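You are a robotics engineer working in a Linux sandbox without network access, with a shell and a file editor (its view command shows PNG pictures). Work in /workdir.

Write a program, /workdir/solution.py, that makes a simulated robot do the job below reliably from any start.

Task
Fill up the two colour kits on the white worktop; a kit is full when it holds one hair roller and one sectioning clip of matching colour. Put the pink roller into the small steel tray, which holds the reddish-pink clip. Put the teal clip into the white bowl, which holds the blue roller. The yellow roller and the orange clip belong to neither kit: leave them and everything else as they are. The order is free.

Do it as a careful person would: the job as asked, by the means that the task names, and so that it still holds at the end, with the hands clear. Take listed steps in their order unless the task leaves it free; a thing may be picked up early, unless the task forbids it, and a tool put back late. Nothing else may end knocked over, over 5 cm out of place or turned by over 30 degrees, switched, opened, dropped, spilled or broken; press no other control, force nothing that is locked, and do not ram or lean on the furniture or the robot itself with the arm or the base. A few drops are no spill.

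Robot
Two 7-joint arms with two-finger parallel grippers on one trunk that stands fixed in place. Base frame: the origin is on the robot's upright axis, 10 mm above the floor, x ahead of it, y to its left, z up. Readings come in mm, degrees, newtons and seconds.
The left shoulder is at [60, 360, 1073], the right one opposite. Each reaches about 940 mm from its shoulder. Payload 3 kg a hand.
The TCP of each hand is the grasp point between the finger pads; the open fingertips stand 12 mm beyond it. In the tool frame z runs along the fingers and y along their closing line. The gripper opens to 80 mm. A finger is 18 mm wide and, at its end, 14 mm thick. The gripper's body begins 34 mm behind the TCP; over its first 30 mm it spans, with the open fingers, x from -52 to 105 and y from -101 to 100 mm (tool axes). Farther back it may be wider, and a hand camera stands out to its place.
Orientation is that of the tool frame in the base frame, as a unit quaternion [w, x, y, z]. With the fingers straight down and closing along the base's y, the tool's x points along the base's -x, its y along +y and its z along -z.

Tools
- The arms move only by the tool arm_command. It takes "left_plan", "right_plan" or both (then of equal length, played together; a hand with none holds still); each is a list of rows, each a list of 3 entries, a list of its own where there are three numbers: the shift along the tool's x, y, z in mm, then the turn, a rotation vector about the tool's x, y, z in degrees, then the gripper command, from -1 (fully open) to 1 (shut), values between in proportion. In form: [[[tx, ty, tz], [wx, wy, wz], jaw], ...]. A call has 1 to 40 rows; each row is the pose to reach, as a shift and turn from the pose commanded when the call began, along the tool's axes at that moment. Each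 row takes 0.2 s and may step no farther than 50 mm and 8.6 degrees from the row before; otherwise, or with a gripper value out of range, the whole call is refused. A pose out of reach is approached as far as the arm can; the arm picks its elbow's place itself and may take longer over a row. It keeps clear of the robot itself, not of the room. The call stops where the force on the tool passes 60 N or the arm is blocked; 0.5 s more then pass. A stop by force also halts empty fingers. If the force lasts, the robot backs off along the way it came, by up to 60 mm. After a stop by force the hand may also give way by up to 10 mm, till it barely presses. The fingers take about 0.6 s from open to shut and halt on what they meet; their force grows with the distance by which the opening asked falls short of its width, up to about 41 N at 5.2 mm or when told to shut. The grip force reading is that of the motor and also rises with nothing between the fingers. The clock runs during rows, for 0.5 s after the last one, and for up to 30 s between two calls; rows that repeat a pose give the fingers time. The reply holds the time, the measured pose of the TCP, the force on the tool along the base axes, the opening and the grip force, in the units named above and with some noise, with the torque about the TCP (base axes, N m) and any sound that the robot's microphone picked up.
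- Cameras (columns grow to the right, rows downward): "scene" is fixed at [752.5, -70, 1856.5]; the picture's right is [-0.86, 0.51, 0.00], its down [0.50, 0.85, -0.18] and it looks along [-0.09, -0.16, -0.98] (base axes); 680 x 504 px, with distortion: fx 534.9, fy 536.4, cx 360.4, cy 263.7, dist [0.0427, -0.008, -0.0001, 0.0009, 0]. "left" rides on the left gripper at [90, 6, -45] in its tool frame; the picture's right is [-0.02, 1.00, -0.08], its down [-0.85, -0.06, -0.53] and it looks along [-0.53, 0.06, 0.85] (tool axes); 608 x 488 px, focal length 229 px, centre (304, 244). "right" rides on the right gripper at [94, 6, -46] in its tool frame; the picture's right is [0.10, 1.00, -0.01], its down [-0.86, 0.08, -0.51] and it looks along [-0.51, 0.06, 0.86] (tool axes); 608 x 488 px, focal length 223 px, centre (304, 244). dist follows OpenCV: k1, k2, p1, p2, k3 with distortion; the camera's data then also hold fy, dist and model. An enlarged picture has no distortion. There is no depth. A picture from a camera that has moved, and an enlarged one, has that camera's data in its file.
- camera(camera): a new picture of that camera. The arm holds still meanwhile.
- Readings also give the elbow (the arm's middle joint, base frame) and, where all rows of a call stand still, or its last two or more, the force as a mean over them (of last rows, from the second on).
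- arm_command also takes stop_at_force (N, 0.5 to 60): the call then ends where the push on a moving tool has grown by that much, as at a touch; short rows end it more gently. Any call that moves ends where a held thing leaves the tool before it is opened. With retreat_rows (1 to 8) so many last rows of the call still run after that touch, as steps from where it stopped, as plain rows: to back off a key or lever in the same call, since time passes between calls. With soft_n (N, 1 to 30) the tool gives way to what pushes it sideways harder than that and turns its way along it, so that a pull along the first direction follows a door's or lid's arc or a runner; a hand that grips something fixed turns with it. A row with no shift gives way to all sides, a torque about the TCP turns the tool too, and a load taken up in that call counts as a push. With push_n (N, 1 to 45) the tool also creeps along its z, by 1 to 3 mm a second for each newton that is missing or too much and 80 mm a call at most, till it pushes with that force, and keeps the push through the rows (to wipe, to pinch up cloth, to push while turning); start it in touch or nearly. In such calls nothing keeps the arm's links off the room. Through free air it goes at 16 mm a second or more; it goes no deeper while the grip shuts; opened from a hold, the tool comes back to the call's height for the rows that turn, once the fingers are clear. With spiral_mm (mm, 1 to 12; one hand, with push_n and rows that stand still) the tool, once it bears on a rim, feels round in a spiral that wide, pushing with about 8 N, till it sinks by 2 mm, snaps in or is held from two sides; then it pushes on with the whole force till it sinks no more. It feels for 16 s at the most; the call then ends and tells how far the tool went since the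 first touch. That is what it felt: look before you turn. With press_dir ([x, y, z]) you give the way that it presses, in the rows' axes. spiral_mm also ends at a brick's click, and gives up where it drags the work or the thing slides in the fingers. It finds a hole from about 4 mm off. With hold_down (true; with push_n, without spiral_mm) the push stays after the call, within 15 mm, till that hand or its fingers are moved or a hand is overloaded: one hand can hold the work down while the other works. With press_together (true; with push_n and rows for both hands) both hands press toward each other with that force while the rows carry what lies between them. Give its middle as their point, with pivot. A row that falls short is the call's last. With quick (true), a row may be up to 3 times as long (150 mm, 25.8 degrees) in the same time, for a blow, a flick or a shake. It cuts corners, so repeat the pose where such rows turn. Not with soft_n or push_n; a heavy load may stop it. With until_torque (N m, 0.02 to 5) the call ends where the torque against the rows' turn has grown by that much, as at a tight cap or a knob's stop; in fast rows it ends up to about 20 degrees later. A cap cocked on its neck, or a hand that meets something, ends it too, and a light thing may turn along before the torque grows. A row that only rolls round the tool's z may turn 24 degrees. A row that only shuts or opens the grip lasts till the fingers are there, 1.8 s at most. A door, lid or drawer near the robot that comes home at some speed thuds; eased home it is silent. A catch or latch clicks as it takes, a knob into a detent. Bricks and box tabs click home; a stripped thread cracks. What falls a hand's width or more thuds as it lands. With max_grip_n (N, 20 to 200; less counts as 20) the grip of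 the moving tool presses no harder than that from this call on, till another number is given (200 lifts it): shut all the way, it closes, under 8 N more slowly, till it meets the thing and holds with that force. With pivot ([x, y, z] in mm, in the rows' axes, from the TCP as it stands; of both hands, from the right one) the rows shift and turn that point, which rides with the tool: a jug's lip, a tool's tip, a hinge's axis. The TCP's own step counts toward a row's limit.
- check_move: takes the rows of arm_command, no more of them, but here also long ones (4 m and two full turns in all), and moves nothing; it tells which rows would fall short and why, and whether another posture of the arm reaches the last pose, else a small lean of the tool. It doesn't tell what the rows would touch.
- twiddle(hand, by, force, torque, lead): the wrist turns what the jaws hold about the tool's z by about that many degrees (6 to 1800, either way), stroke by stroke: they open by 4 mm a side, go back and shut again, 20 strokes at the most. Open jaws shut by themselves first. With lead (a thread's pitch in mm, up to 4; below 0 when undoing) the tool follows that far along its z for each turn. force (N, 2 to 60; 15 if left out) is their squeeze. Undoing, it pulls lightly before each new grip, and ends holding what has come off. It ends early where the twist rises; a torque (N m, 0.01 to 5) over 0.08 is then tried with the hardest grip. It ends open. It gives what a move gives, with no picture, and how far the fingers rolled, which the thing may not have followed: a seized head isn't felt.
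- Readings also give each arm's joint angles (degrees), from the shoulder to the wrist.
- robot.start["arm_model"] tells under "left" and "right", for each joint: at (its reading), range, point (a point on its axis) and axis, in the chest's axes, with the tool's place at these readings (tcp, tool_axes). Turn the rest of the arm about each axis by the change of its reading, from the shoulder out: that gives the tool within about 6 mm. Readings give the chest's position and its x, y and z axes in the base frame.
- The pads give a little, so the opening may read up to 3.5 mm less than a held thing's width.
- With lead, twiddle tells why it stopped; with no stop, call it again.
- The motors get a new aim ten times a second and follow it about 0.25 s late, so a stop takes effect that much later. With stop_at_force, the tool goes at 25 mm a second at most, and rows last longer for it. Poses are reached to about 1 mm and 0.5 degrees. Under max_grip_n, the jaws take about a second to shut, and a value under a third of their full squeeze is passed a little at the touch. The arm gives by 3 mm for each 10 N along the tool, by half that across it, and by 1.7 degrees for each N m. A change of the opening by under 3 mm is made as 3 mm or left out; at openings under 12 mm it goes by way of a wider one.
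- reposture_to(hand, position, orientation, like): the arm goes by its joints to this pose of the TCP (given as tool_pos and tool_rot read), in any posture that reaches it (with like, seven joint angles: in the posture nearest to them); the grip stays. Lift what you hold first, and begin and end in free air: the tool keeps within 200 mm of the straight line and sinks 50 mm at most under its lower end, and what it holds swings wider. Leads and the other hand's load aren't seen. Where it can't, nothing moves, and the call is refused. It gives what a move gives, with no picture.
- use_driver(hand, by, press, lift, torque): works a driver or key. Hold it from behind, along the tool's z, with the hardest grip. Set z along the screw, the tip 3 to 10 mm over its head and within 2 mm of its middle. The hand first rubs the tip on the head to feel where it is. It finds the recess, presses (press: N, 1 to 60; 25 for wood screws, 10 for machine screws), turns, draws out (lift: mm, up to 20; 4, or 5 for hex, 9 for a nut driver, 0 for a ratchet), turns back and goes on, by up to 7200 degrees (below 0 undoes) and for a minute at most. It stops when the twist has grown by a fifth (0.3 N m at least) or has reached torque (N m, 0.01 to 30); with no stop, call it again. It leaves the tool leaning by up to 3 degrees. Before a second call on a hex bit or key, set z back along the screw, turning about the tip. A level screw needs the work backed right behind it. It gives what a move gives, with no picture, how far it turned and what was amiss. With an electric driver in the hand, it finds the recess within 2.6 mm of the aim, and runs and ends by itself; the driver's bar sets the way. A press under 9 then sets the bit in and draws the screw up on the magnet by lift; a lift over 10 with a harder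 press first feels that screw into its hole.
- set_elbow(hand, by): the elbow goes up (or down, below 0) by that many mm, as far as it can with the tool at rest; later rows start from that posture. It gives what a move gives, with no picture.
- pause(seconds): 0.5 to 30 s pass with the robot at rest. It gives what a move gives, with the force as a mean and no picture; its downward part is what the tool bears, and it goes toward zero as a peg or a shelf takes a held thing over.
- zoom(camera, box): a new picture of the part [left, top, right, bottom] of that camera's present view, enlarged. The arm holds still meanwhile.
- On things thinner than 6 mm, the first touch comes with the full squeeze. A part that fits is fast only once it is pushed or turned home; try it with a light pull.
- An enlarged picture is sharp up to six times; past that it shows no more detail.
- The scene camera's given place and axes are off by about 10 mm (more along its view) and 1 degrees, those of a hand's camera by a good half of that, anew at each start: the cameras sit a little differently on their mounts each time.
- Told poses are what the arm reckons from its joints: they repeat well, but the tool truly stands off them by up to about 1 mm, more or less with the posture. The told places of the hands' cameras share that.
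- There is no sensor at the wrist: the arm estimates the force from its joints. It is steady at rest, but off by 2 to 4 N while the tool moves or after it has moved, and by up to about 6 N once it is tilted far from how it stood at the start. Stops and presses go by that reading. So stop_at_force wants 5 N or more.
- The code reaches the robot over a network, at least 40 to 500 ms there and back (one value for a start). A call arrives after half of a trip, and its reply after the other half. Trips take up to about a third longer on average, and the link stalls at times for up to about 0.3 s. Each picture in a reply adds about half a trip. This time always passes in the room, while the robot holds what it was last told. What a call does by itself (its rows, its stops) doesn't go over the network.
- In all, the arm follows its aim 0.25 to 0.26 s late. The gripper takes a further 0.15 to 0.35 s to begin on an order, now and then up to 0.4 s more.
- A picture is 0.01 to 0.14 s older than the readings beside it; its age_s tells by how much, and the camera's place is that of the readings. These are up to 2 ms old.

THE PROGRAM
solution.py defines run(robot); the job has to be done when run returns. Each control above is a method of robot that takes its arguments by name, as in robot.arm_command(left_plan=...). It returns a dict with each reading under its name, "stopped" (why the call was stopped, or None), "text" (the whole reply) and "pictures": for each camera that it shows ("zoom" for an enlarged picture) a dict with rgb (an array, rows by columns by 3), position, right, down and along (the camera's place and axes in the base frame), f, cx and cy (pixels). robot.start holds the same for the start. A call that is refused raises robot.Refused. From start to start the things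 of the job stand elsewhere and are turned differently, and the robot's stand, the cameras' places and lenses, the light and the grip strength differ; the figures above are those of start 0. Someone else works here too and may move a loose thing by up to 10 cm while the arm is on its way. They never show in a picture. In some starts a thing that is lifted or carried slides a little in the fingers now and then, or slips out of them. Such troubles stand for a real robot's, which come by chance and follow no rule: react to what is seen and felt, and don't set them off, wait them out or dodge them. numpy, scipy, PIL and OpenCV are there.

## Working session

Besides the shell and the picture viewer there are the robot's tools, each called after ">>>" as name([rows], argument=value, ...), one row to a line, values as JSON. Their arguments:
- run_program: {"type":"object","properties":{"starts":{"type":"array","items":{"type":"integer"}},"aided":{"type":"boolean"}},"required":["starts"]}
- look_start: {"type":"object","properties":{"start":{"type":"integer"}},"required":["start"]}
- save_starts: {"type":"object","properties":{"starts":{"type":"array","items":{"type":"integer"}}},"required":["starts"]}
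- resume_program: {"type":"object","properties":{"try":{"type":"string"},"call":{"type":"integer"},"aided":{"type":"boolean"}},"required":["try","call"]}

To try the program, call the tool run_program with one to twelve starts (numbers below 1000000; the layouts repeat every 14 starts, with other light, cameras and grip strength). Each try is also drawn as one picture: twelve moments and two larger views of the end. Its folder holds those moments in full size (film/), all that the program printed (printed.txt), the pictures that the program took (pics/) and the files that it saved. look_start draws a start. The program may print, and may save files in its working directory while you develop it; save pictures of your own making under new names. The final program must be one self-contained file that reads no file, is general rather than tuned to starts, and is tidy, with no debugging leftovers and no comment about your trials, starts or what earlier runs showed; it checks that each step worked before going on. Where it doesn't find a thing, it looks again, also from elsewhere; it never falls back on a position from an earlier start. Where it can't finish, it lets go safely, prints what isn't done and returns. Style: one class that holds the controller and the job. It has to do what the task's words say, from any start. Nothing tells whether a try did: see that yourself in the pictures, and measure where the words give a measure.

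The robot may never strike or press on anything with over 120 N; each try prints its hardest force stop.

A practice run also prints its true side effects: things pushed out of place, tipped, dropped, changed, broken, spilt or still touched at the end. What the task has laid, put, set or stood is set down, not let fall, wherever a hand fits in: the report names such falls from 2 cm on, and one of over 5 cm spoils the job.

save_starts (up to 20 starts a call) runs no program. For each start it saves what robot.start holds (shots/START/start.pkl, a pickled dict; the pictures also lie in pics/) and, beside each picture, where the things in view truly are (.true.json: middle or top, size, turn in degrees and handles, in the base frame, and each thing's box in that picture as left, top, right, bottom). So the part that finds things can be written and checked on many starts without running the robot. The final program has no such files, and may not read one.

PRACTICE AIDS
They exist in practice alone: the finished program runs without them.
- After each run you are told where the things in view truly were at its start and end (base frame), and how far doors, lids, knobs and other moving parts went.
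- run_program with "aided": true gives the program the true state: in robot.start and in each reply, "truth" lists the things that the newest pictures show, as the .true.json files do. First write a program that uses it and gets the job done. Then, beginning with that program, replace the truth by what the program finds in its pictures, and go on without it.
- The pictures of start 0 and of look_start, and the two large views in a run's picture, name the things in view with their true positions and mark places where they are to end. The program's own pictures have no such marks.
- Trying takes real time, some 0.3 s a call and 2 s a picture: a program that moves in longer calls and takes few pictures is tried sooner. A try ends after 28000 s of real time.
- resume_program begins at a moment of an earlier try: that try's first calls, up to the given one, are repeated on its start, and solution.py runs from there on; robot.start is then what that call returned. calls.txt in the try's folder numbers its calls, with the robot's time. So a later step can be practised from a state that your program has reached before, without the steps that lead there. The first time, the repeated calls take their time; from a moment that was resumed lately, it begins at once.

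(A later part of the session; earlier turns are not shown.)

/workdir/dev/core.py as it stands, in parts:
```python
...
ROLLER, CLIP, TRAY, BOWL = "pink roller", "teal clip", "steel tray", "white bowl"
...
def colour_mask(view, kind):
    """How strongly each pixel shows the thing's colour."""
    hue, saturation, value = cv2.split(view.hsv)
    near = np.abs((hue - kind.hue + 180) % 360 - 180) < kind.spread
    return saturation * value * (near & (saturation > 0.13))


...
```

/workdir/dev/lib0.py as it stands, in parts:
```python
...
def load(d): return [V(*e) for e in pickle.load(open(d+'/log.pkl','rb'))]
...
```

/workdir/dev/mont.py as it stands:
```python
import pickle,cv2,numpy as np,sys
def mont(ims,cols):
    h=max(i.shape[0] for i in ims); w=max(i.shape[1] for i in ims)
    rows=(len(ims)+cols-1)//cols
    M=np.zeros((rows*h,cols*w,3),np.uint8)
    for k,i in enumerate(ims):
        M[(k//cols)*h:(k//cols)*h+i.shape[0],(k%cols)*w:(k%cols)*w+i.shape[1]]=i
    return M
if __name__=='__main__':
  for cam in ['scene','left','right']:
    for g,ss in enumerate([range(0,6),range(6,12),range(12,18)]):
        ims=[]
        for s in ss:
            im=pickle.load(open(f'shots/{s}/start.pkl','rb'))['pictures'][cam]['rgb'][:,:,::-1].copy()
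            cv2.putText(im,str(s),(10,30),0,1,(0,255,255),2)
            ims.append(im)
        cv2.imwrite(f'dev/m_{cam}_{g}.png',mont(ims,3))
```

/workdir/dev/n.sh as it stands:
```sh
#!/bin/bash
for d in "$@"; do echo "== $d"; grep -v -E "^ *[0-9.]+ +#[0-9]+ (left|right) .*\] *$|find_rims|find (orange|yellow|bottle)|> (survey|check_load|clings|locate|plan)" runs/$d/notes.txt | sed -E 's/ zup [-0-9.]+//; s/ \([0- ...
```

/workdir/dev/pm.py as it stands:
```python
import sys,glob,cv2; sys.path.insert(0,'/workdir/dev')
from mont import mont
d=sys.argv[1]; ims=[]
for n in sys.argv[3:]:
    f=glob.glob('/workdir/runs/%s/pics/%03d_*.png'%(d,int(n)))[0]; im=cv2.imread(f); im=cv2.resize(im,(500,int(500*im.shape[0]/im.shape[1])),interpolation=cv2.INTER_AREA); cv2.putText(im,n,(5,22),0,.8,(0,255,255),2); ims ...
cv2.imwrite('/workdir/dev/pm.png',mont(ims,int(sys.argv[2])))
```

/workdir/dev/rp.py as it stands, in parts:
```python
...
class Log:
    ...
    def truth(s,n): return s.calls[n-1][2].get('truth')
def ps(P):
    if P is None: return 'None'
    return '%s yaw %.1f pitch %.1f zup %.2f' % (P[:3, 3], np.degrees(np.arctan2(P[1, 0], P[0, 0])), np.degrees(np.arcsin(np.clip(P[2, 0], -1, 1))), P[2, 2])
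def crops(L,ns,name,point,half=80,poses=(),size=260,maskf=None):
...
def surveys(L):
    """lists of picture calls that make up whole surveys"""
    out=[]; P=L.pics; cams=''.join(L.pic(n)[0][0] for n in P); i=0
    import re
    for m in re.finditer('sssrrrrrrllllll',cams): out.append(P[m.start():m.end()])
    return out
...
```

```bash
cd /workdir && bash dev/n.sh 023_start150 | grep -v reposture; python3 dev/pm.py 021_start150 4 328 334 335 339 343 347 352 355
```

```text
== 023_start150
 299.1 calibrate 917.8087239276991
 299.1 find pink clip [ 866.5 -201.4 939.8] yaw 174.9 pitch -10.0 score 0.55 w 11.5 | err [180.2 79.8 13.8] true yaw 177.0 tilt 1
 299.1 find blue roller [844.3 -50.3 941.7] yaw 173.8 pitch -0.3 score 0.87 w 9.4 | err [-10.7 121.7 2.7] true yaw -7.0 tilt 30
 299.1 find pink roller [ 852. -172.2 942.2] yaw 173.3 pitch -6.1 score 0.62 w 6.0 | err [-3. -0.2 3.2] true yaw -7.0 tilt 30
 299.1 find teal clip [ 578.1 -246.2 927.1] yaw 118.4 pitch 6.1 score 0.45 w 11.6 | err [-5. -2.9 6.1] true yaw 118.0 tilt 90
 299.1 tints -3.6 -5.7 -5.8
 299.1 plan right cost 0.9 [ 574.9 -241.1 937.1 -11.2 -8.6 -62.1] 26
 323.4 fit teal clip [ 579.9 -245.7 927.1] yaw 118.0 pitch 6.1 score 0.28 w 2.0 | err [-3.2 -2.4 6.1] true yaw 118.0 tilt 90
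 331.0 fit teal clip [ 580.2 -247.2 927.1] yaw 117.7 pitch 6.1 score 0.20 w 1.0 | err [-2.9 -3.9 6.1] true yaw 118.0 tilt 90
 331.0 ! locate the teal clip is not seen where it was
 380.8 find pink clip [ 866.5 -201.3 940.1] yaw 174.8 pitch -10.0 score 0.54 w 11.6 | err [180.2 79.9 14.1] true yaw 177.0 tilt 1
 380.8 find blue roller [844.3 -50.4 941.9] yaw -6.0 pitch 0.1 score 0.86 w 9.5 | err [-10.7 121.6 2.9] true yaw -7.0 tilt 30
 380.8 find pink roller [ 852.3 -172.5 940.7] yaw 173.5 pitch -7.0 score 0.63 w 5.7 | err [-2.7 -0.5 1.7] true yaw -7.0 tilt 30
 380.8 find teal clip [ 578. -245.7 927.1] yaw 117.9 pitch 6.5 score 0.45 w 11.6 | err [-5.1 -2.5 6.1] true yaw 118.0 tilt 90
 380.8 tints -3.6 -5.7 -5.8
 380.8 plan right cost 1.0 [ 574.7 -240.8 937.2 -10.1 -9.9 -63. ] 26
 396.7 fit teal clip [ 579.3 -245. 927.1] yaw 118.9 pitch 6.5 score 0.25 w 2.0 | err [-3.8 -1.8 6.1] true yaw 118.0 tilt 90
 404.5 fit teal clip [ 581.1 -248.8 927.1] yaw 117.1 pitch 6.5 score 0.20 w 1.0 | err [-2. -5.6 6.1] true yaw 118.0 tilt 90
 404.5 > lower right [ 575.9 -240.2 937.2 -9.9 -10.1 -62.1]
 412.4 fit teal clip [ 581.5 -251.5 966.1] yaw 119.6 pitch 9.5 score 0.10 w 0.6 | err [-2.6 -8.3 6.1] true yaw 119.0 tilt 93
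 412.4 fit teal clip [ 576. -241.4 965.7] yaw 119.4 pitch 21.9 score 0.23 w 0.3 | err [-8. 1.8 5.7] true yaw 119.0 tilt 93
 412.4 fit teal clip [ 584.2 -258.5 978.8] yaw 119.7 pitch -28.5 score 0.08 w 0.7 | err [ 0.1 -15.3 18.8] true yaw 119.0 tilt 93
 412.4 fit teal clip [ 575.7 -241.1 969.4] yaw 118.5 pitch 11.1 score 0.06 w 0.7 | err [-8.4 2. 9.4] true yaw 119.0 tilt 93
 412.4 fit teal clip [ 571.2 -232.6 968.5] yaw 119.7 pitch 20.1 score 0.06 w 0.6 | err [-12.8 10.6 8.5] true yaw 119.0 tilt 93
 412.4 fit teal clip [ 580. -248.4 963.4] yaw 121.9 pitch -3.1 score 0.05 w 1.0 | err [-4.1 -5.2 3.4] true yaw 119.0 tilt 93
 412.4 fit teal clip [ 588. -262.9 962.2] yaw 121.1 pitch 7.4 score 0.14 w 0.6 | err [ 3.9 -19.7 2.2] true yaw 119.0 tilt 93
 412.4 fit teal clip [ 583.5 -254.5 961.8] yaw 119.2 pitch 23.3 score 0.42 w 0.2 | err [ -0.6 -11.3 1.8] true yaw 119.0 tilt 93
 412.4 check_load 19.63359800857968
 412.4 > put teal clip right
 419.1 fit teal clip [ 841.5 -55.6 1013.2] yaw -119.0 pitch 3.6 score 0.35 w 0.6 | err [ 5.7 -1.2 10.2] true yaw -117.0 tilt 83
 419.1 fit teal clip [ 837.4 -64.8 1002.1] yaw -119.7 pitch 39.4 score 0.10 w 0.7 | err [ 1.6 -10.4 -0.9] true yaw -117.0 tilt 83
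 419.1 fit teal clip [ 843.6 -52.4 1008.5] yaw -114.1 pitch -7.1 score 0.26 w 1.3 | err [7.8 1.9 5.5] true yaw -117.0 tilt 83
 419.1 fit teal clip [ 839.6 -58.5 1013.8] yaw -119.0 pitch 3.4 score 0.36 w 0.5 | err [ 3.8 -4.1 10.8] true yaw -117.0 tilt 83
 419.1 fit teal clip [ 836.3 -64.4 1014.7] yaw -120.7 pitch 13.7 score 0.23 w 0.4 | err [ 0.5 -10.1 11.7] true yaw -117.0 tilt 83
 419.1 fit teal clip [ 840.6 -57.7 1007.9] yaw -114.3 pitch -6.3 score 0.31 w 1.3 | err [ 4.8 -3.4 4.9] true yaw -117.0 tilt 83
 419.1 fit teal clip [ 842.9 -53.9 1009.6] yaw -122.2 pitch -1.0 score 0.22 w 1.1 | err [7.1 0.5 6.6] true yaw -117.0 tilt 83
 419.1 fit teal clip [ 844.6 -52.7 1000.4] yaw -129.0 pitch 60.8 score 0.08 w 0.8 | err [ 8.7 1.7 -2.6] true yaw -117.0 tilt 83
 419.1 fit teal clip [ 845.8 -49.1 1008. ] yaw -116.7 pitch -10.7 score 0.21 w 1.3 | err [9.9 5.3 5. ] true yaw -117.0 tilt 83
 419.1 fit teal clip [ 835.7 -65.3 1013.6] yaw -119.5 pitch 4.4 score 0.40 w 0.5 | err [ -0.2 -10.9 10.6] true yaw -117.0 tilt 83
 419.1 check_load 21.69284783626773
 419.1 fit_rims white bowl [842.7 -45.9 917.8] yaw -0.3 pitch 0.0 score 0.41 w 2.3 | err [ -1.3 3.1 -31.2] true yaw 174.0 tilt 0
 422.5 fit teal clip [850.3 -44.4 990. ] yaw -132.3 pitch 1.0 score 0.34 w 1.1 | err [ 2.6 -4.3 5. ] true yaw -133.0 tilt 83
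 422.5 fit teal clip [850.1 -43.8 994.7] yaw -136.3 pitch 9.3 score 0.47 w 0.5 | err [ 2.3 -3.8 9.7] true yaw -133.0 tilt 83
 422.5 check_load 7.755607098889471
 425.3 fit teal clip [847.5 -47.3 988.8] yaw -120.4 pitch -6.2 score 0.35 w 1.4 | err [ 4.7 -3.9 4.8] true yaw -117.0 tilt 87
 425.3 fit teal clip [847.3 -47.5 996.4] yaw -119.0 pitch 6.6 score 0.30 w 0.7 | err [ 4.4 -4.1 12.4] true yaw -117.0 tilt 87
 425.3 fit teal clip [848.1 -46.7 988.4] yaw -116.4 pitch -8.5 score 0.33 w 1.4 | err [ 5.3 -3.3 4.4] true yaw -117.0 tilt 87
 425.3 fit teal clip [846.5 -47.8 994. ] yaw -118.7 pitch 0.9 score 0.35 w 0.8 | err [ 3.6 -4.4 10. ] true yaw -117.0 tilt 87
 425.3 fit teal clip [841. -57.9 997.3] yaw -119.0 pitch 7.4 score 0.23 w 0.5 | err [ -1.8 -14.6 13.3] true yaw -117.0 tilt 87
 425.3 fit teal clip [847.1 -47.3 987.9] yaw -117.4 pitch -8.2 score 0.34 w 1.5 | err [ 4.2 -4. 3.9] true yaw -117.0 tilt 87
 425.3 fit teal clip [848.2 -47.5 988.6] yaw -120.0 pitch -6.1 score 0.33 w 1.4 | err [ 5.4 -4.1 4.6] true yaw -117.0 tilt 87
 425.3 fit teal clip [848.4 -46.9 993. ] yaw -118.4 pitch 2.1 score 0.35 w 0.8 | err [ 5.5 -3.6 9. ] true yaw -117.0 tilt 87
 425.3 fit teal clip [848.3 -47.2 987.8] yaw -117.0 pitch -8.2 score 0.35 w 1.4 | err [ 5.5 -3.8 3.8] true yaw -117.0 tilt 87
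 425.3 fit teal clip [839.5 -59.4 997.8] yaw -123.7 pitch -6.7 score 0.05 w 0.7 | err [ -3.3 -16. 13.8] true yaw -117.0 tilt 87
 425.3 fit teal clip [833.1 -71.6 998.4] yaw -120.3 pitch 11.0 score 0.27 w 0.3 | err [ -9.7 -28.2 14.4] true yaw -117.0 tilt 87
 425.3 fit teal clip [846.4 -47.3 988.2] yaw -117.9 pitch -8.0 score 0.33 w 1.5 | err [ 3.6 -3.9 4.2] true yaw -117.0 tilt 87
 425.3 fit teal clip [849.5 -46.3 987.3] yaw -116.5 pitch -9.4 score 0.33 w 1.5 | err [ 6.7 -2.9 3.3] true yaw -117.0 tilt 87
 425.3 fit teal clip [849.7 -45.9 988.3] yaw -121.7 pitch -5.6 score 0.28 w 1.4 | err [ 6.9 -2.6 4.3] true yaw -117.0 tilt 87
 425.3 fit teal clip [ 849.4 -45.5 1003.1] yaw -115.4 pitch -3.7 score 0.04 w 0.7 | err [ 6.6 -2.2 19.1] true yaw -117.0 tilt 87
 425.3 check_load 16.08771141625581
 428.7 fit teal clip [846.4 -47.6 991.2] yaw -118.3 pitch 0.9 score 0.30 w 1.3 | err [ 5.4 -2.5 4.2] true yaw -120.0 tilt 82
 428.7 fit teal clip [844.2 -50.1 996.5] yaw -122.1 pitch 11.8 score 0.39 w 0.6 | err [ 3.2 -5. 9.5] true yaw -120.0 tilt 82
 428.7 fit teal clip [847.8 -45.6 989. ] yaw -116.1 pitch -5.2 score 0.26 w 1.5 | err [ 6.8 -0.5 2. ] true yaw -120.0 tilt 82
 428.7 fit teal clip [845.6 -49.3 991.1] yaw -117.9 pitch 0.6 score 0.31 w 1.3 | err [ 4.7 -4.2 4.1] true yaw -120.0 tilt 82
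 428.7 fit teal clip [835.5 -64.7 999. ] yaw -122.9 pitch 12.7 score 0.41 w 0.5 | err [ -5.5 -19.6 12. ] true yaw -120.0 tilt 82
 428.7 check_load 26.856215381545844
 428.7 > lower right [840.5 -54.6 979.9 16.2 -16.8 60.9]
 436.1 likeness 0.00
 436.1 likeness 0.00
 436.1 clings False
 488.5 find pink clip [ 866.7 -201.3 939.6] yaw 174.8 pitch -9.7 score 0.55 w 11.5 | err [ 23.8 -155.1 -17.4] true yaw -118.0 tilt 90
 488.5 find blue roller [844.3 -50.1 941.8] yaw 173.6 pitch -1.1 score 0.66 w 9.7 | err [-10.7 121.9 2.8] true yaw -7.0 tilt 30
 488.5 find pink roller [ 852.3 -172.2 941.5] yaw -6.5 pitch 6.8 score 0.62 w 5.8 | err [-2.7 -0.2 2.5] true yaw -7.0 tilt 30
 488.5 find teal clip [850.1 -51.9 962.4] yaw 61.0 pitch -12.4 score 0.58 w 7.0 | err [ 7.2 -5.7 5.4] true yaw -118.0 tilt 90
 488.5 tints -4.3 -6.4 -10.0
```

View /workdir/dev/pm.png

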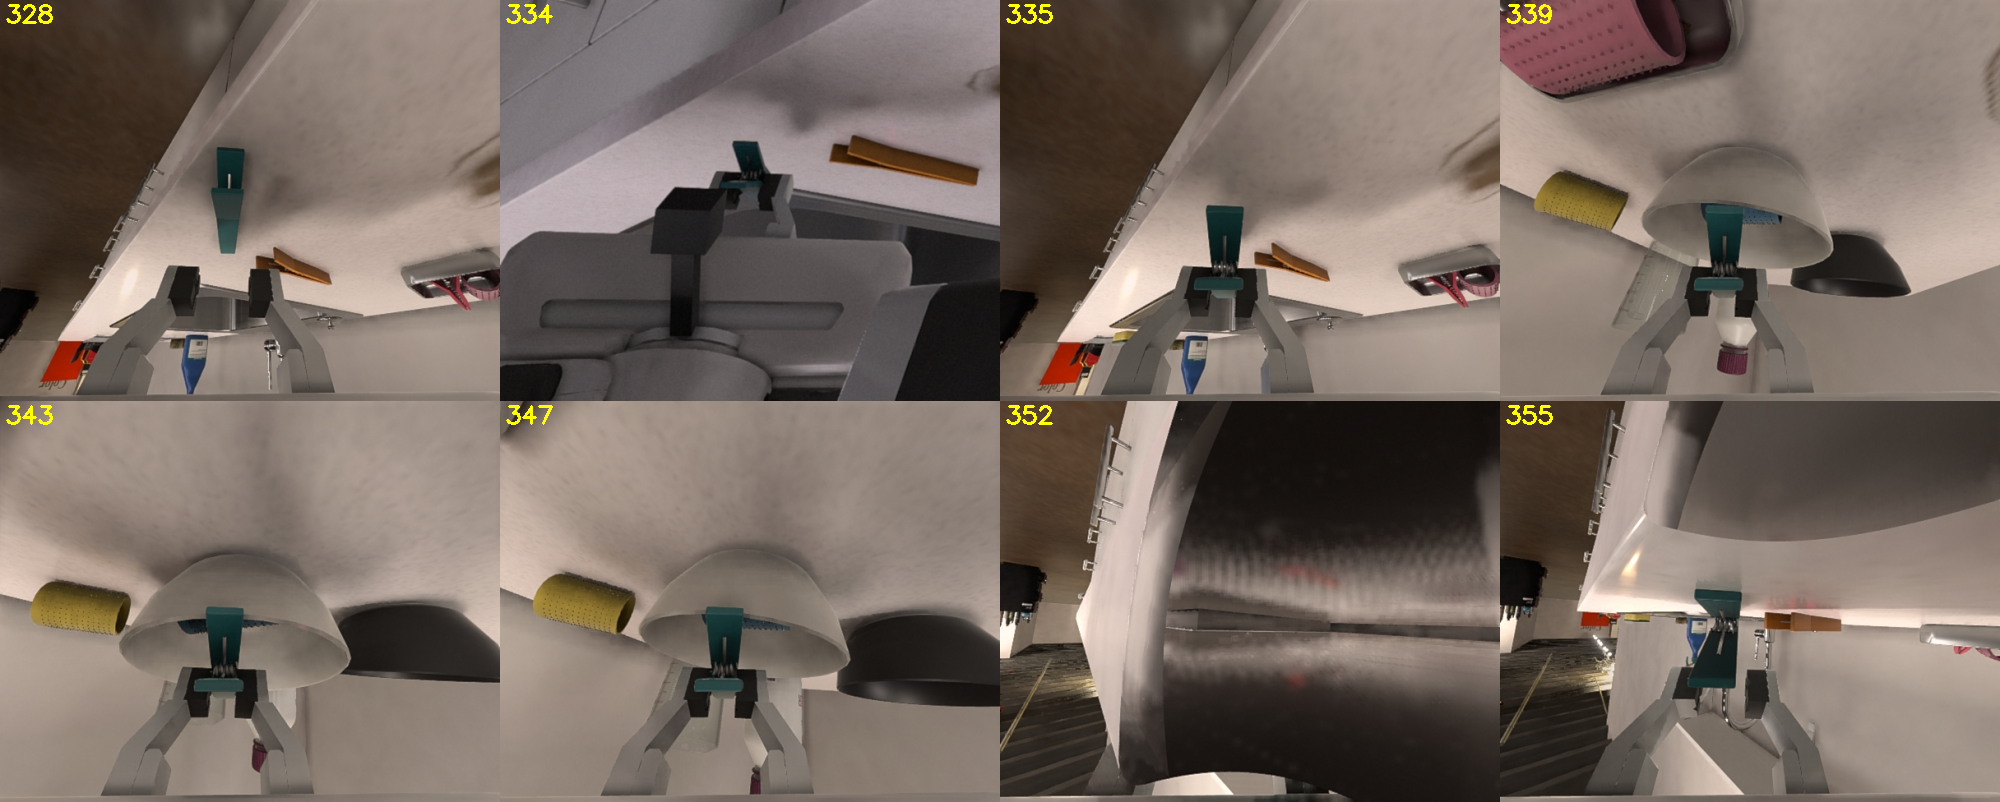

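```bash
cd /workdir && cat > solution.py <<'E'
def run(robot):
    print([l for l in robot.start['text'].split('\n') if not l.startswith(('left','chest'))])
    T = robot.camera(camera='right')['truth']
    print([t for t in T if 'clip' in t['name'] and t['centre'][0] < 640])
E
cat > dev/ov.py <<'E'
import sys; sys.path.insert(0,'/workdir/dev')
from rp import *
L=Log('023_start150'); P=L.things[CLIP]; print(ps(P), L.table)
ns=surveys(L)[0]; print(ns); print([(e[0],e[1]) for e in L.E])
print([t for n in ns[:3] for t in L.truth(n) if 'clip' in t['name'] and t['centre'][0]<640])
e=[e[1] for e in L.E]
ims=crops(L,ns[:1]+ns[3:9]+[e[0]-1,e[0],e[1]],CLIP,P[:3,3],70,[(CLIP,P)],size=320,maskf=lambda v,k:(colour_mask(v,k)>0.025).astype(np.float32))
cv2.imwrite('/workdir/dev/pm.png',mont(ims,3))
E
python3 dev/ov.py
```

```text
[ 578.1 -246.2  927.1] yaw 118.4 pitch 6.1 zup 0.99 917.8087239276991
[2, 3, 4, 5, 7, 9, 11, 13, 15, 18, 20, 22, 24, 26, 28]
[('locate', 34), ('locate', 37), ('locate', 71), ('locate', 74), ('check_load', 80), ('check_load', 84), ('locate', 84), ('check_load', 88), ('check_load', 92), ('check_load', 96), ('clings', 100)]
[{'name': 'sectioning clip', 'centre': [578.0, -246.0, 921.0], 'size': [107.0, 14.0, 13.0], 'yaw': 118.0, 'tilt': 90, 'foot_top_z': [908.0, 933.0]}, {'name': 'teal clip jaw', 'centre': [578.0, -246.0, 932.0], 'moves': 'turns', 'axis': [-0.88, -0.48, 0.0], 'pivot': [574.0, -224.0, 929.0], 'now': -0.0, 'shut_open': [0.0, 32.0]}, {'name': 'sectioning clip', 'centre': [578.0, -246.0, 921.0], 'size': [107.0, 14.0, 13.0], 'yaw': 118.0, 'tilt': 90, 'foot_top_z': [908.0, 933.0]}, {'name': 'teal clip jaw', 'centre': [578.0, -246.0, 932.0], 'moves': 'turns', 'axis': [-0.88, -0.48, 0.0], 'pivot': [574.0, -224.0, 929.0], 'now': -0.0, 'shut_open': [0.0,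 32.0]}, {'name': 'sectioning clip', 'centre': [578.0, -246.0, 921.0], 'size': [107.0, 14.0, 13.0], 'yaw': 118.0, 'tilt': 90, 'foot_top_z': [908.0, 933.0]}, {'name': 'teal clip jaw', 'centre': [578.0, -246.0, 932.0], 'moves': 'turns', 'axis': [-0.88, -0.48, 0.0], 'pivot': [574.0, -224.0, 929.0], 'now': -0.0, 'shut_open': [0.0, 32.0]}]
```

>>> resume_program(try="021_start150", call=73, aided=true)

```text
start 150: the program ran to its end; ended at 147 s after 1 calls; force stops 0; side effects: clip teal is still touched; clip teal jaw is still touched; picture: runs/024_start150/film.png
truly, at the start (base frame, mm): small hair roller middle [574.0, -350.0, 933.0], turned -58.0 degrees; pin tray middle [850.0, -193.0, 929.0], turned 172.0 degrees; sectioning clip middle [582.0, -246.0, 926.0], turned 111.0 degrees; tint bowl middle [844.0, -49.0, 949.0], turned 174.0 degrees; sectioning clip middle [686.0, -287.0, 926.0], turned 177.0 degrees; teal clip jaw middle [592.0, -240.0, 926.0], turned to -0.0 degrees (shut 0.0, open 32.0); orange clip jaw middle [685.0, -275.0, 926.0], turned to -0.0 degrees (shut 0.0, open 32.0); hair grip middle [840.0, -218.0, 924.0], turned 172.0 degrees; sectioning clip middle [868.0, -205.0, 939.0], turned 174.0 degrees; hair grip middle [844.0, -192.0, 924.0], turned 177.0 degrees; hair grip middle [854.0, -207.0, 924.0], turned 167.0 degrees; pink clip jaw middle [868.0, -194.0, 939.0], turned to -0.0 degrees (shut 0.0, open 32.0)
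truly, at the end (base frame, mm): small hair roller middle [663.0, -346.0, 933.0], turned -44.0 degrees; pin tray middle [850.0, -193.0, 929.0], turned 172.0 degrees; sectioning clip middle [581.0, -246.0, 926.0], turned 111.0 degrees; tint bowl middle [844.0, -49.0, 949.0], turned 174.0 degrees; teal clip jaw middle [592.0, -241.0, 926.0], turned to -0.0 degrees (shut 0.0, open 32.0); orange clip jaw middle [685.0, -275.0, 926.0], turned to -0.0 degrees (shut 0.0, open 32.0); sectioning clip middle [686.0, -287.0, 926.0], turned 177.0 degrees; hair grip middle [840.0, -218.0, 924.0], turned 172.0 degrees; hair grip middle [844.0, -192.0, 924.0], turned 177.0 degrees; hair grip middle [854.0, -207.0, 924.0], turned 167.0 degrees; hair grip middle [847.0, -166.0, 924.0], turned 168.0 degrees; hair grip middle [854.0, -174.0, 924.0], turned 172.0 degrees; sectioning clip middle [868.0, -205.0, 939.0], turned 174.0 degrees; pink clip jaw middle [868.0, -194.0, 939.0], turned to -0.0 degrees (shut 0.0, open 32.0); medium hair roller middle [844.0, -49.0, 940.0], turned 174.0 degrees; kitchen scale tare button middle [678.0, 383.0, 938.0], slid to -0.0 (shut 0.0, open 2.0)
truly, parts that move: teal clip jaw turns from 0 (shut) to 32 (open) degrees: -0 at the start, -0 to -0 on the way, -0 at the end; orange clip jaw turns from 0 (shut) to 32 (open) degrees: -0 at the start, -0 to -0 on the way, -0 at the end; pink clip jaw turns from 0 (shut) to 32 (open) degrees: -0 at the start, -0 to -0 on the way, -0 at the end; kitchen scale tare button slides from 0 (shut) to 2 (open) mm: -0 at the start, -0 to -0 on the way, -0 at the end
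['time: 146.5', 'right_tool_pos: [585.3, -237.3, 934.0]', 'right_tool_rot: [0.071, 0.561, 0.823, -0.052]', 'right_ft_force: [0.8, 0.2, 1.0]', 'right_mean force: [0.84, 0.3, 0.93]', 'right_ft_torque: [0.06, 0.01, -0.02]', 'right_gripper_width: 11.8', 'right_grip_force: 18.0', 'right_joint angles: [-40.1, 17.2, 56.5, 127.5, -34.0, 47.4, 108.0]', 'right_elbow: [209.0, -396.0, 1360.9]', "right joints allow a turn about the tool's z of: [10.0, -340.0]"]
[{'name': 'sectioning clip', 'centre': [581.0, -246.0, 926.0], 'size': [107.0, 14.0, 13.0], 'yaw': 111.0, 'tilt': 1, 'foot_top_z': [919.0, 932.0]}, {'name': 'teal clip jaw', 'centre': [592.0, -241.0, 926.0], 'moves': 'turns', 'axis': [0.01, 0.0, 1.0], 'pivot': [579.0, -223.0, 919.0], 'now': -0.0, 'shut_open': [0.0, 32.0]}]
```

>>> resume_program(try="021_start150", call=74, aided=true)

```text
start 150: the program ran to its end; ended at 149 s after 1 calls; force stops 0; side effects: clip teal is still touched; clip teal jaw is still touched; picture: runs/025_start150/film.png
truly, at the start (base frame, mm): small hair roller middle [574.0, -350.0, 933.0], turned -58.0 degrees; pin tray middle [850.0, -193.0, 929.0], turned 172.0 degrees; sectioning clip middle [582.0, -246.0, 926.0], turned 111.0 degrees; tint bowl middle [844.0, -49.0, 949.0], turned 174.0 degrees; sectioning clip middle [686.0, -287.0, 926.0], turned 177.0 degrees; teal clip jaw middle [592.0, -240.0, 926.0], turned to -0.0 degrees (shut 0.0, open 32.0); orange clip jaw middle [685.0, -275.0, 926.0], turned to -0.0 degrees (shut 0.0, open 32.0); hair grip middle [840.0, -218.0, 924.0], turned 172.0 degrees; sectioning clip middle [868.0, -205.0, 939.0], turned 174.0 degrees; hair grip middle [844.0, -192.0, 924.0], turned 177.0 degrees; hair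 grip middle [854.0, -207.0, 924.0], turned 167.0 degrees; pink clip jaw middle [868.0, -194.0, 939.0], turned to -0.0 degrees (shut 0.0, open 32.0)
truly, at the end (base frame, mm): small hair roller middle [663.0, -346.0, 933.0], turned -44.0 degrees; pin tray middle [850.0, -193.0, 929.0], turned 172.0 degrees; sectioning clip middle [582.0, -245.0, 966.0], turned 111.0 degrees; tint bowl middle [844.0, -49.0, 949.0], turned 174.0 degrees; teal clip jaw middle [592.0, -240.0, 966.0], turned to -0.0 degrees (shut 0.0, open 32.0); orange clip jaw middle [685.0, -275.0, 926.0], turned to -0.0 degrees (shut 0.0, open 32.0); sectioning clip middle [686.0, -287.0, 926.0], turned 177.0 degrees; hair grip middle [840.0, -218.0, 924.0], turned 172.0 degrees; hair grip middle [844.0, -192.0, 924.0], turned 177.0 degrees; hair grip middle [854.0, -207.0, 924.0], turned 167.0 degrees; hair grip middle [847.0, -166.0, 924.0], turned 168.0 degrees; hair grip middle [854.0, -174.0, 924.0], turned 172.0 degrees; sectioning clip middle [868.0, -205.0, 939.0], turned 174.0 degrees; pink clip jaw middle [868.0, -194.0, 939.0], turned to -0.0 degrees (shut 0.0, open 32.0); medium hair roller middle [844.0, -49.0, 940.0], turned 174.0 degrees; kitchen scale tare button middle [678.0, 383.0, 938.0], slid to -0.0 (shut 0.0, open 2.0)
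truly, parts that move: teal clip jaw turns from 0 (shut) to 32 (open) degrees: -0 at the start, -0 to -0 on the way, -0 at the end; orange clip jaw turns from 0 (shut) to 32 (open) degrees: -0 at the start, -0 to -0 on the way, -0 at the end; pink clip jaw turns from 0 (shut) to 32 (open) degrees: -0 at the start, -0 to -0 on the way, -0 at the end; kitchen scale tare button slides from 0 (shut) to 2 (open) mm: -0 at the start, -0 to -0 on the way, -0 at the end
['time: 148.8', 'right_tool_pos: [585.5, -236.9, 974.0]', 'right_tool_rot: [0.071, 0.562, 0.823, -0.052]', 'right_ft_force: [1.4, -0.5, -1.7]', 'right_ft_torque: [0.22, 0.01, -0.12]', 'right_gripper_width: 11.8', 'right_grip_force: 17.5', 'right_joint angles: [-43.4, 11.1, 60.1, 126.5, -26.0, 50.3, 102.0]', 'right_elbow: [183.1, -377.1, 1375.0]', "right joints allow a turn about the tool's z of: [20.0, -330.0]"]
[{'name': 'sectioning clip', 'centre': [582.0, -245.0, 966.0], 'size': [107.0, 14.0, 13.0], 'yaw': 111.0, 'tilt': 1, 'foot_top_z': [959.0, 972.0]}, {'name': 'teal clip jaw', 'centre': [592.0, -240.0, 966.0], 'moves': 'turns', 'axis': [0.01, 0.0, 1.0], 'pivot': [580.0, -223.0, 959.0], 'now': -0.0, 'shut_open': [0.0, 32.0]}]
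```

View /workdir/dev/pm.png

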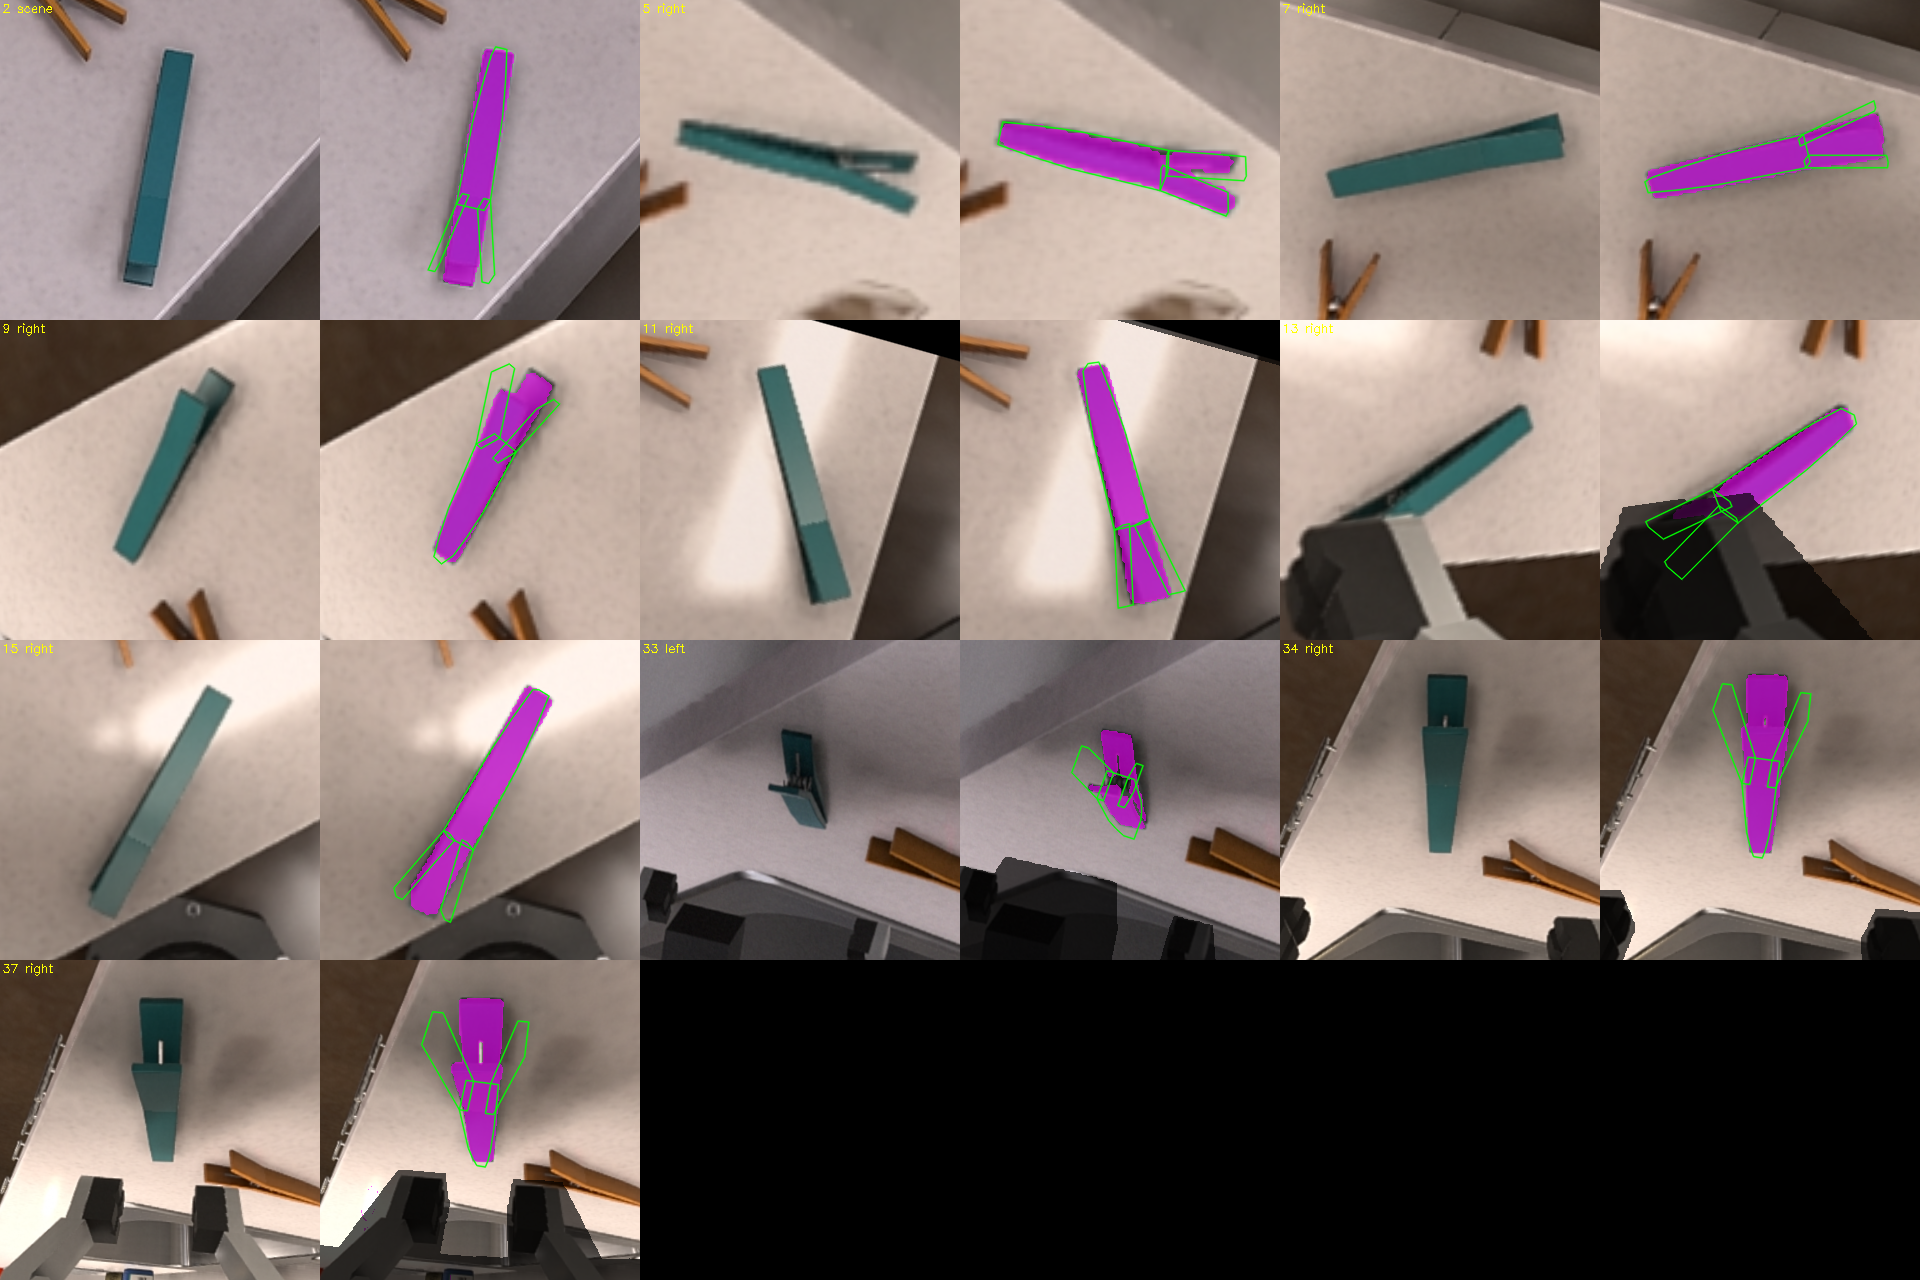

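```bash
cd /workdir && sed -n '71,78p;209,216p;290,293p;307,316p' runs/021_start150/calls.txt; sed -n '71,78p' runs/023_start150/calls.txt; python3 - <<'E'
import json,glob
for n in (84,88,243,328,335,339,343,347,352,355):
    print(n,json.load(open(glob.glob('/workdir/runs/021_start150/pics/%03d_*.json'%n)[0])))
E
grep -h "held thing left" runs/*/notes.txt | cut -c1-330; python3 dev/pm.py 021_start147 4 $(ls runs/021_start147/pics | grep png | sed 's/_.*//' | sed -n '49,60p')
```

```text
71 140.9 s camera
72 143.9 s arm_command
73 146.5 s arm_command
74 148.5 s arm_command
75 149.9 s arm_command
76 151.8 s arm_command
77 154.4 s arm_command
78 158.5 s arm_command
209 395.0 s camera
210 397.9 s arm_command
211 400.4 s arm_command
212 402.3 s arm_command
213 403.8 s arm_command
214 405.8 s arm_command
215 408.2 s arm_command
216 412.1 s arm_command
290 554.1 s arm_command
291 556.8 s arm_command
292 558.9 s arm_command
293 559.0 s zoom
307 571.8 s camera
308 574.0 s arm_command
309 580.6 s arm_command
310 582.2 s arm_command
311 584.7 s arm_command
312 584.8 s camera
313 586.6 s arm_command
314 586.8 s camera
315 589.2 s arm_command
316 593.0 s arm_command
71 140.9 s camera
72 143.9 s arm_command
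73 146.5 s arm_command
74 148.5 s arm_command
75 149.9 s arm_command
76 151.8 s arm_command
77 154.4 s arm_command
78 158.5 s arm_command
84 {'position': [556.4, -147.2, 1016.4], 'right': [0.8947, 0.4465, 0.0], 'down': [0.3089, -0.6191, 0.722], 'along': [0.3224, -0.646, -0.6919], 'f': 226.4, 'cx': 304.0, 'cy': 244.0, 'age_s': 0.112}
88 {'position': [556.4, -147.1, 995.7], 'right': [0.8945, 0.4471, -0.0002], 'down': [0.3094, -0.6187, 0.7222], 'along': [0.3227, -0.6461, -0.6917], 'f': 226.4, 'cx': 304.0, 'cy': 244.0, 'age_s': 0.111}
243 {'position': [539.5, -152.5, 994.9], 'right': [0.8193, 0.5641, -0.1032], 'down': [0.4371, -0.4977, 0.7491], 'along': [0.3712, -0.6588, -0.6543], 'f': 226.4, 'cx': 304.0, 'cy': 244.0, 'age_s': 0.095}
328 {'position': [523.7, -155.8, 994.4], 'right': [0.7999, 0.5999, 0.0192], 'down': [0.3735, -0.5226, 0.7664], 'along': [0.4697, -0.606, -0.642], 'f': 226.4, 'cx': 304.0, 'cy': 244.0, 'age_s': 0.114}
335 {'position': [524.7, -155.2, 999.9], 'right': [0.7996, 0.6003, 0.0195], 'down': [0.3773, -0.5273, 0.7613], 'along': [0.4673, -0.6014, -0.6481], 'f': 226.4, 'cx': 304.0, 'cy': 244.0, 'age_s': 0.116}
339 {'position': [777.5, -170.2, 1021.6], 'right': [-0.921, 0.3688, -0.1255], 'down': [0.0951, 0.5253, 0.8456], 'along': [0.3778, 0.7669, -0.5188], 'f': 226.4, 'cx': 304.0, 'cy': 244.0, 'age_s': 0.115}
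343 {'position': [774.7, -125.8, 991.0], 'right': [-0.8104, 0.5804, -0.0793], 'down': [0.1571, 0.3456, 0.9252], 'along': [0.5644, 0.7374, -0.3713], 'f': 226.4, 'cx': 304.0, 'cy': 244.0, 'age_s': 0.114}
347 {'position': [787.6, -117.2, 1012.6], 'right': [-0.8217, 0.5552, -0.1292], 'down': [0.1991, 0.4919, 0.8476], 'along': [0.534, 0.6708, -0.5147], 'f': 226.4, 'cx': 304.0, 'cy': 244.0, 'age_s': 0.115}
352 {'position': [534.9, -188.5, 908.7], 'right': [0.7675, 0.6391, -0.05], 'down': [0.1198, -0.0665, 0.9906], 'along': [0.6298, -0.7662, -0.1276], 'f': 226.4, 'cx': 304.0, 'cy': 244.0, 'age_s': 0.101}
355 {'position': [535.4, -189.2, 928.6], 'right': [0.7673, 0.6386, -0.058], 'down': [0.117, -0.0503, 0.9919], 'along': [0.6305, -0.7679, -0.1134], 'f': 226.4, 'cx': 304.0, 'cy': 244.0, 'age_s': 0.097}
  81.5   #39 right 6 rows -> [667.7 -64.  997.7 -34.7   2.1  86. ] w 0.0 g 17.3 F [0.6, 0.8, -0.2] q [ 15  45  30  67 -45 100 -40] stopped in row 6 (right hand): the held thing left the tool; the commanded pose is now the measured one ['stopped in row 6 (right hand): the held thing left the tool; the commanded pose is now the me
  75.9   #39 right 7 rows -> [ 571.   -54.5 1010.2   34.6    4.8  -82.6] w 22.7 g 0.2 F [0.3, 1.8, -0.6] q [-19  12  45 121  36  45  82] stopped in row 7 (right hand): the held thing left the tool; the commanded pose is now the measured one ['stopped in row 7 (right hand): the held thing left the tool; the commanded pose is now 
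  83.9   #44 right 18 rows -> [720.  -47.4 996.  -18.7 -13.7  67.3] w 9.4 g 0.1 F [1.1, 0.7, -0.6] q [  9  40  30  79 -45  71 -17] stopped in row 6 (right hand): the held thing left the tool; the commanded pose is now the measured one ['stopped in row 6 (right hand): the held thing left the tool; the commanded pose is now the me
  83.9 !  put the right hand did not arrive: stopped in row 6 (right hand): the held thing left the tool; the commanded pose is now the measured one
```

>>> resume_program(try="021_start150", call=212, aided=true)

```text
start 150: the program ran to its end; ended at 403 s after 1 calls; force stops 0; side effects: none; picture: runs/026_start150/film.png
truly, at the start (base frame, mm): small hair roller middle [574.0, -350.0, 933.0], turned -58.0 degrees; pin tray middle [850.0, -193.0, 929.0], turned 172.0 degrees; sectioning clip middle [582.0, -246.0, 926.0], turned 111.0 degrees; tint bowl middle [844.0, -49.0, 949.0], turned 174.0 degrees; sectioning clip middle [686.0, -287.0, 926.0], turned 177.0 degrees; teal clip jaw middle [592.0, -240.0, 926.0], turned to -0.0 degrees (shut 0.0, open 32.0); orange clip jaw middle [685.0, -275.0, 926.0], turned to -0.0 degrees (shut 0.0, open 32.0); hair grip middle [840.0, -218.0, 924.0], turned 172.0 degrees; sectioning clip middle [868.0, -205.0, 939.0], turned 174.0 degrees; hair grip middle [844.0, -192.0, 924.0], turned 177.0 degrees; hair grip middle [854.0, -207.0, 924.0], turned 167.0 degrees; pink clip jaw middle [868.0, -194.0, 939.0], turned to -0.0 degrees (shut 0.0, open 32.0)
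truly, at the end (base frame, mm): small hair roller middle [855.0, -172.0, 939.0], turned -7.0 degrees; pin tray middle [850.0, -193.0, 929.0], turned 172.0 degrees; sectioning clip middle [573.0, -245.0, 921.0], turned 121.0 degrees; tint bowl middle [844.0, -49.0, 949.0], turned 174.0 degrees; teal clip jaw middle [573.0, -246.0, 932.0], turned to -0.0 degrees (shut 0.0, open 32.0); orange clip jaw middle [685.0, -275.0, 926.0], turned to -0.0 degrees (shut 0.0, open 32.0); sectioning clip middle [686.0, -287.0, 926.0], turned 177.0 degrees; hair grip middle [840.0, -218.0, 924.0], turned 172.0 degrees; hair grip middle [844.0, -192.0, 924.0], turned 177.0 degrees; hair grip middle [854.0, -207.0, 924.0], turned 167.0 degrees; sectioning clip middle [867.0, -206.0, 939.0], turned 174.0 degrees; pink clip jaw middle [867.0, -195.0, 939.0], turned to -0.0 degrees (shut 0.0, open 32.0); medium hair roller middle [844.0, -49.0, 940.0], turned 174.0 degrees; kitchen scale tare button middle [678.0, 383.0, 938.0], slid to -0.0 (shut 0.0, open 2.0); tint bowl middle [767.0, 116.0, 949.0], turned 177.0 degrees; kitchen scale middle [756.0, 449.0, 928.0], turned -83.0 degrees
truly, parts that move: teal clip jaw turns from 0 (shut) to 32 (open) degrees: -0 at the start, -0 to -0 on the way, -0 at the end; orange clip jaw turns from 0 (shut) to 32 (open) degrees: -0 at the start, -0 to -0 on the way, -0 at the end; pink clip jaw turns from 0 (shut) to 32 (open) degrees: -0 at the start, -0 to -0 on the way, -0 at the end; kitchen scale tare button slides from 0 (shut) to 2 (open) mm: -0 at the start, -0 to -0 on the way, -0 at the end
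['time: 402.3', 'right_tool_pos: [577.4, -240.9, 975.3]', 'right_tool_rot: [0.07, 0.503, 0.856, -0.098]', 'right_ft_force: [2.3, -0.3, -1.2]', 'right_ft_torque: [0.23, 0.24, -0.13]', 'right_gripper_width: 3.8', 'right_grip_force: 0.0', 'right_joint angles: [-3.7, 6.0, 20.4, 126.2, -19.7, 52.7, 90.3]', 'right_elbow: [171.1, -338.1, 1379.0]', "right joints allow a turn about the tool's z of: [30.0, -300.0]", 'stopped in row 7 (right hand): the held thing left the tool; the commanded pose is now the measured one']
[{'name': 'sectioning clip', 'centre': [573.0, -245.0, 921.0], 'size': [107.0, 14.0, 13.0], 'yaw': 121.0, 'tilt': 90, 'foot_top_z': [908.0, 933.0]}, {'name': 'teal clip jaw', 'centre': [573.0, -246.0, 932.0], 'moves': 'turns', 'axis': [-0.86, -0.52, 0.0], 'pivot': [568.0, -224.0, 929.0], 'now': -0.0, 'shut_open': [0.0, 32.0]}]
```

```bash
cd /workdir && python3 dev/pm.py 021_start150 4 163 180 182 184 187 189 191 205 210 212 224 252
```

```text
(no output)
```

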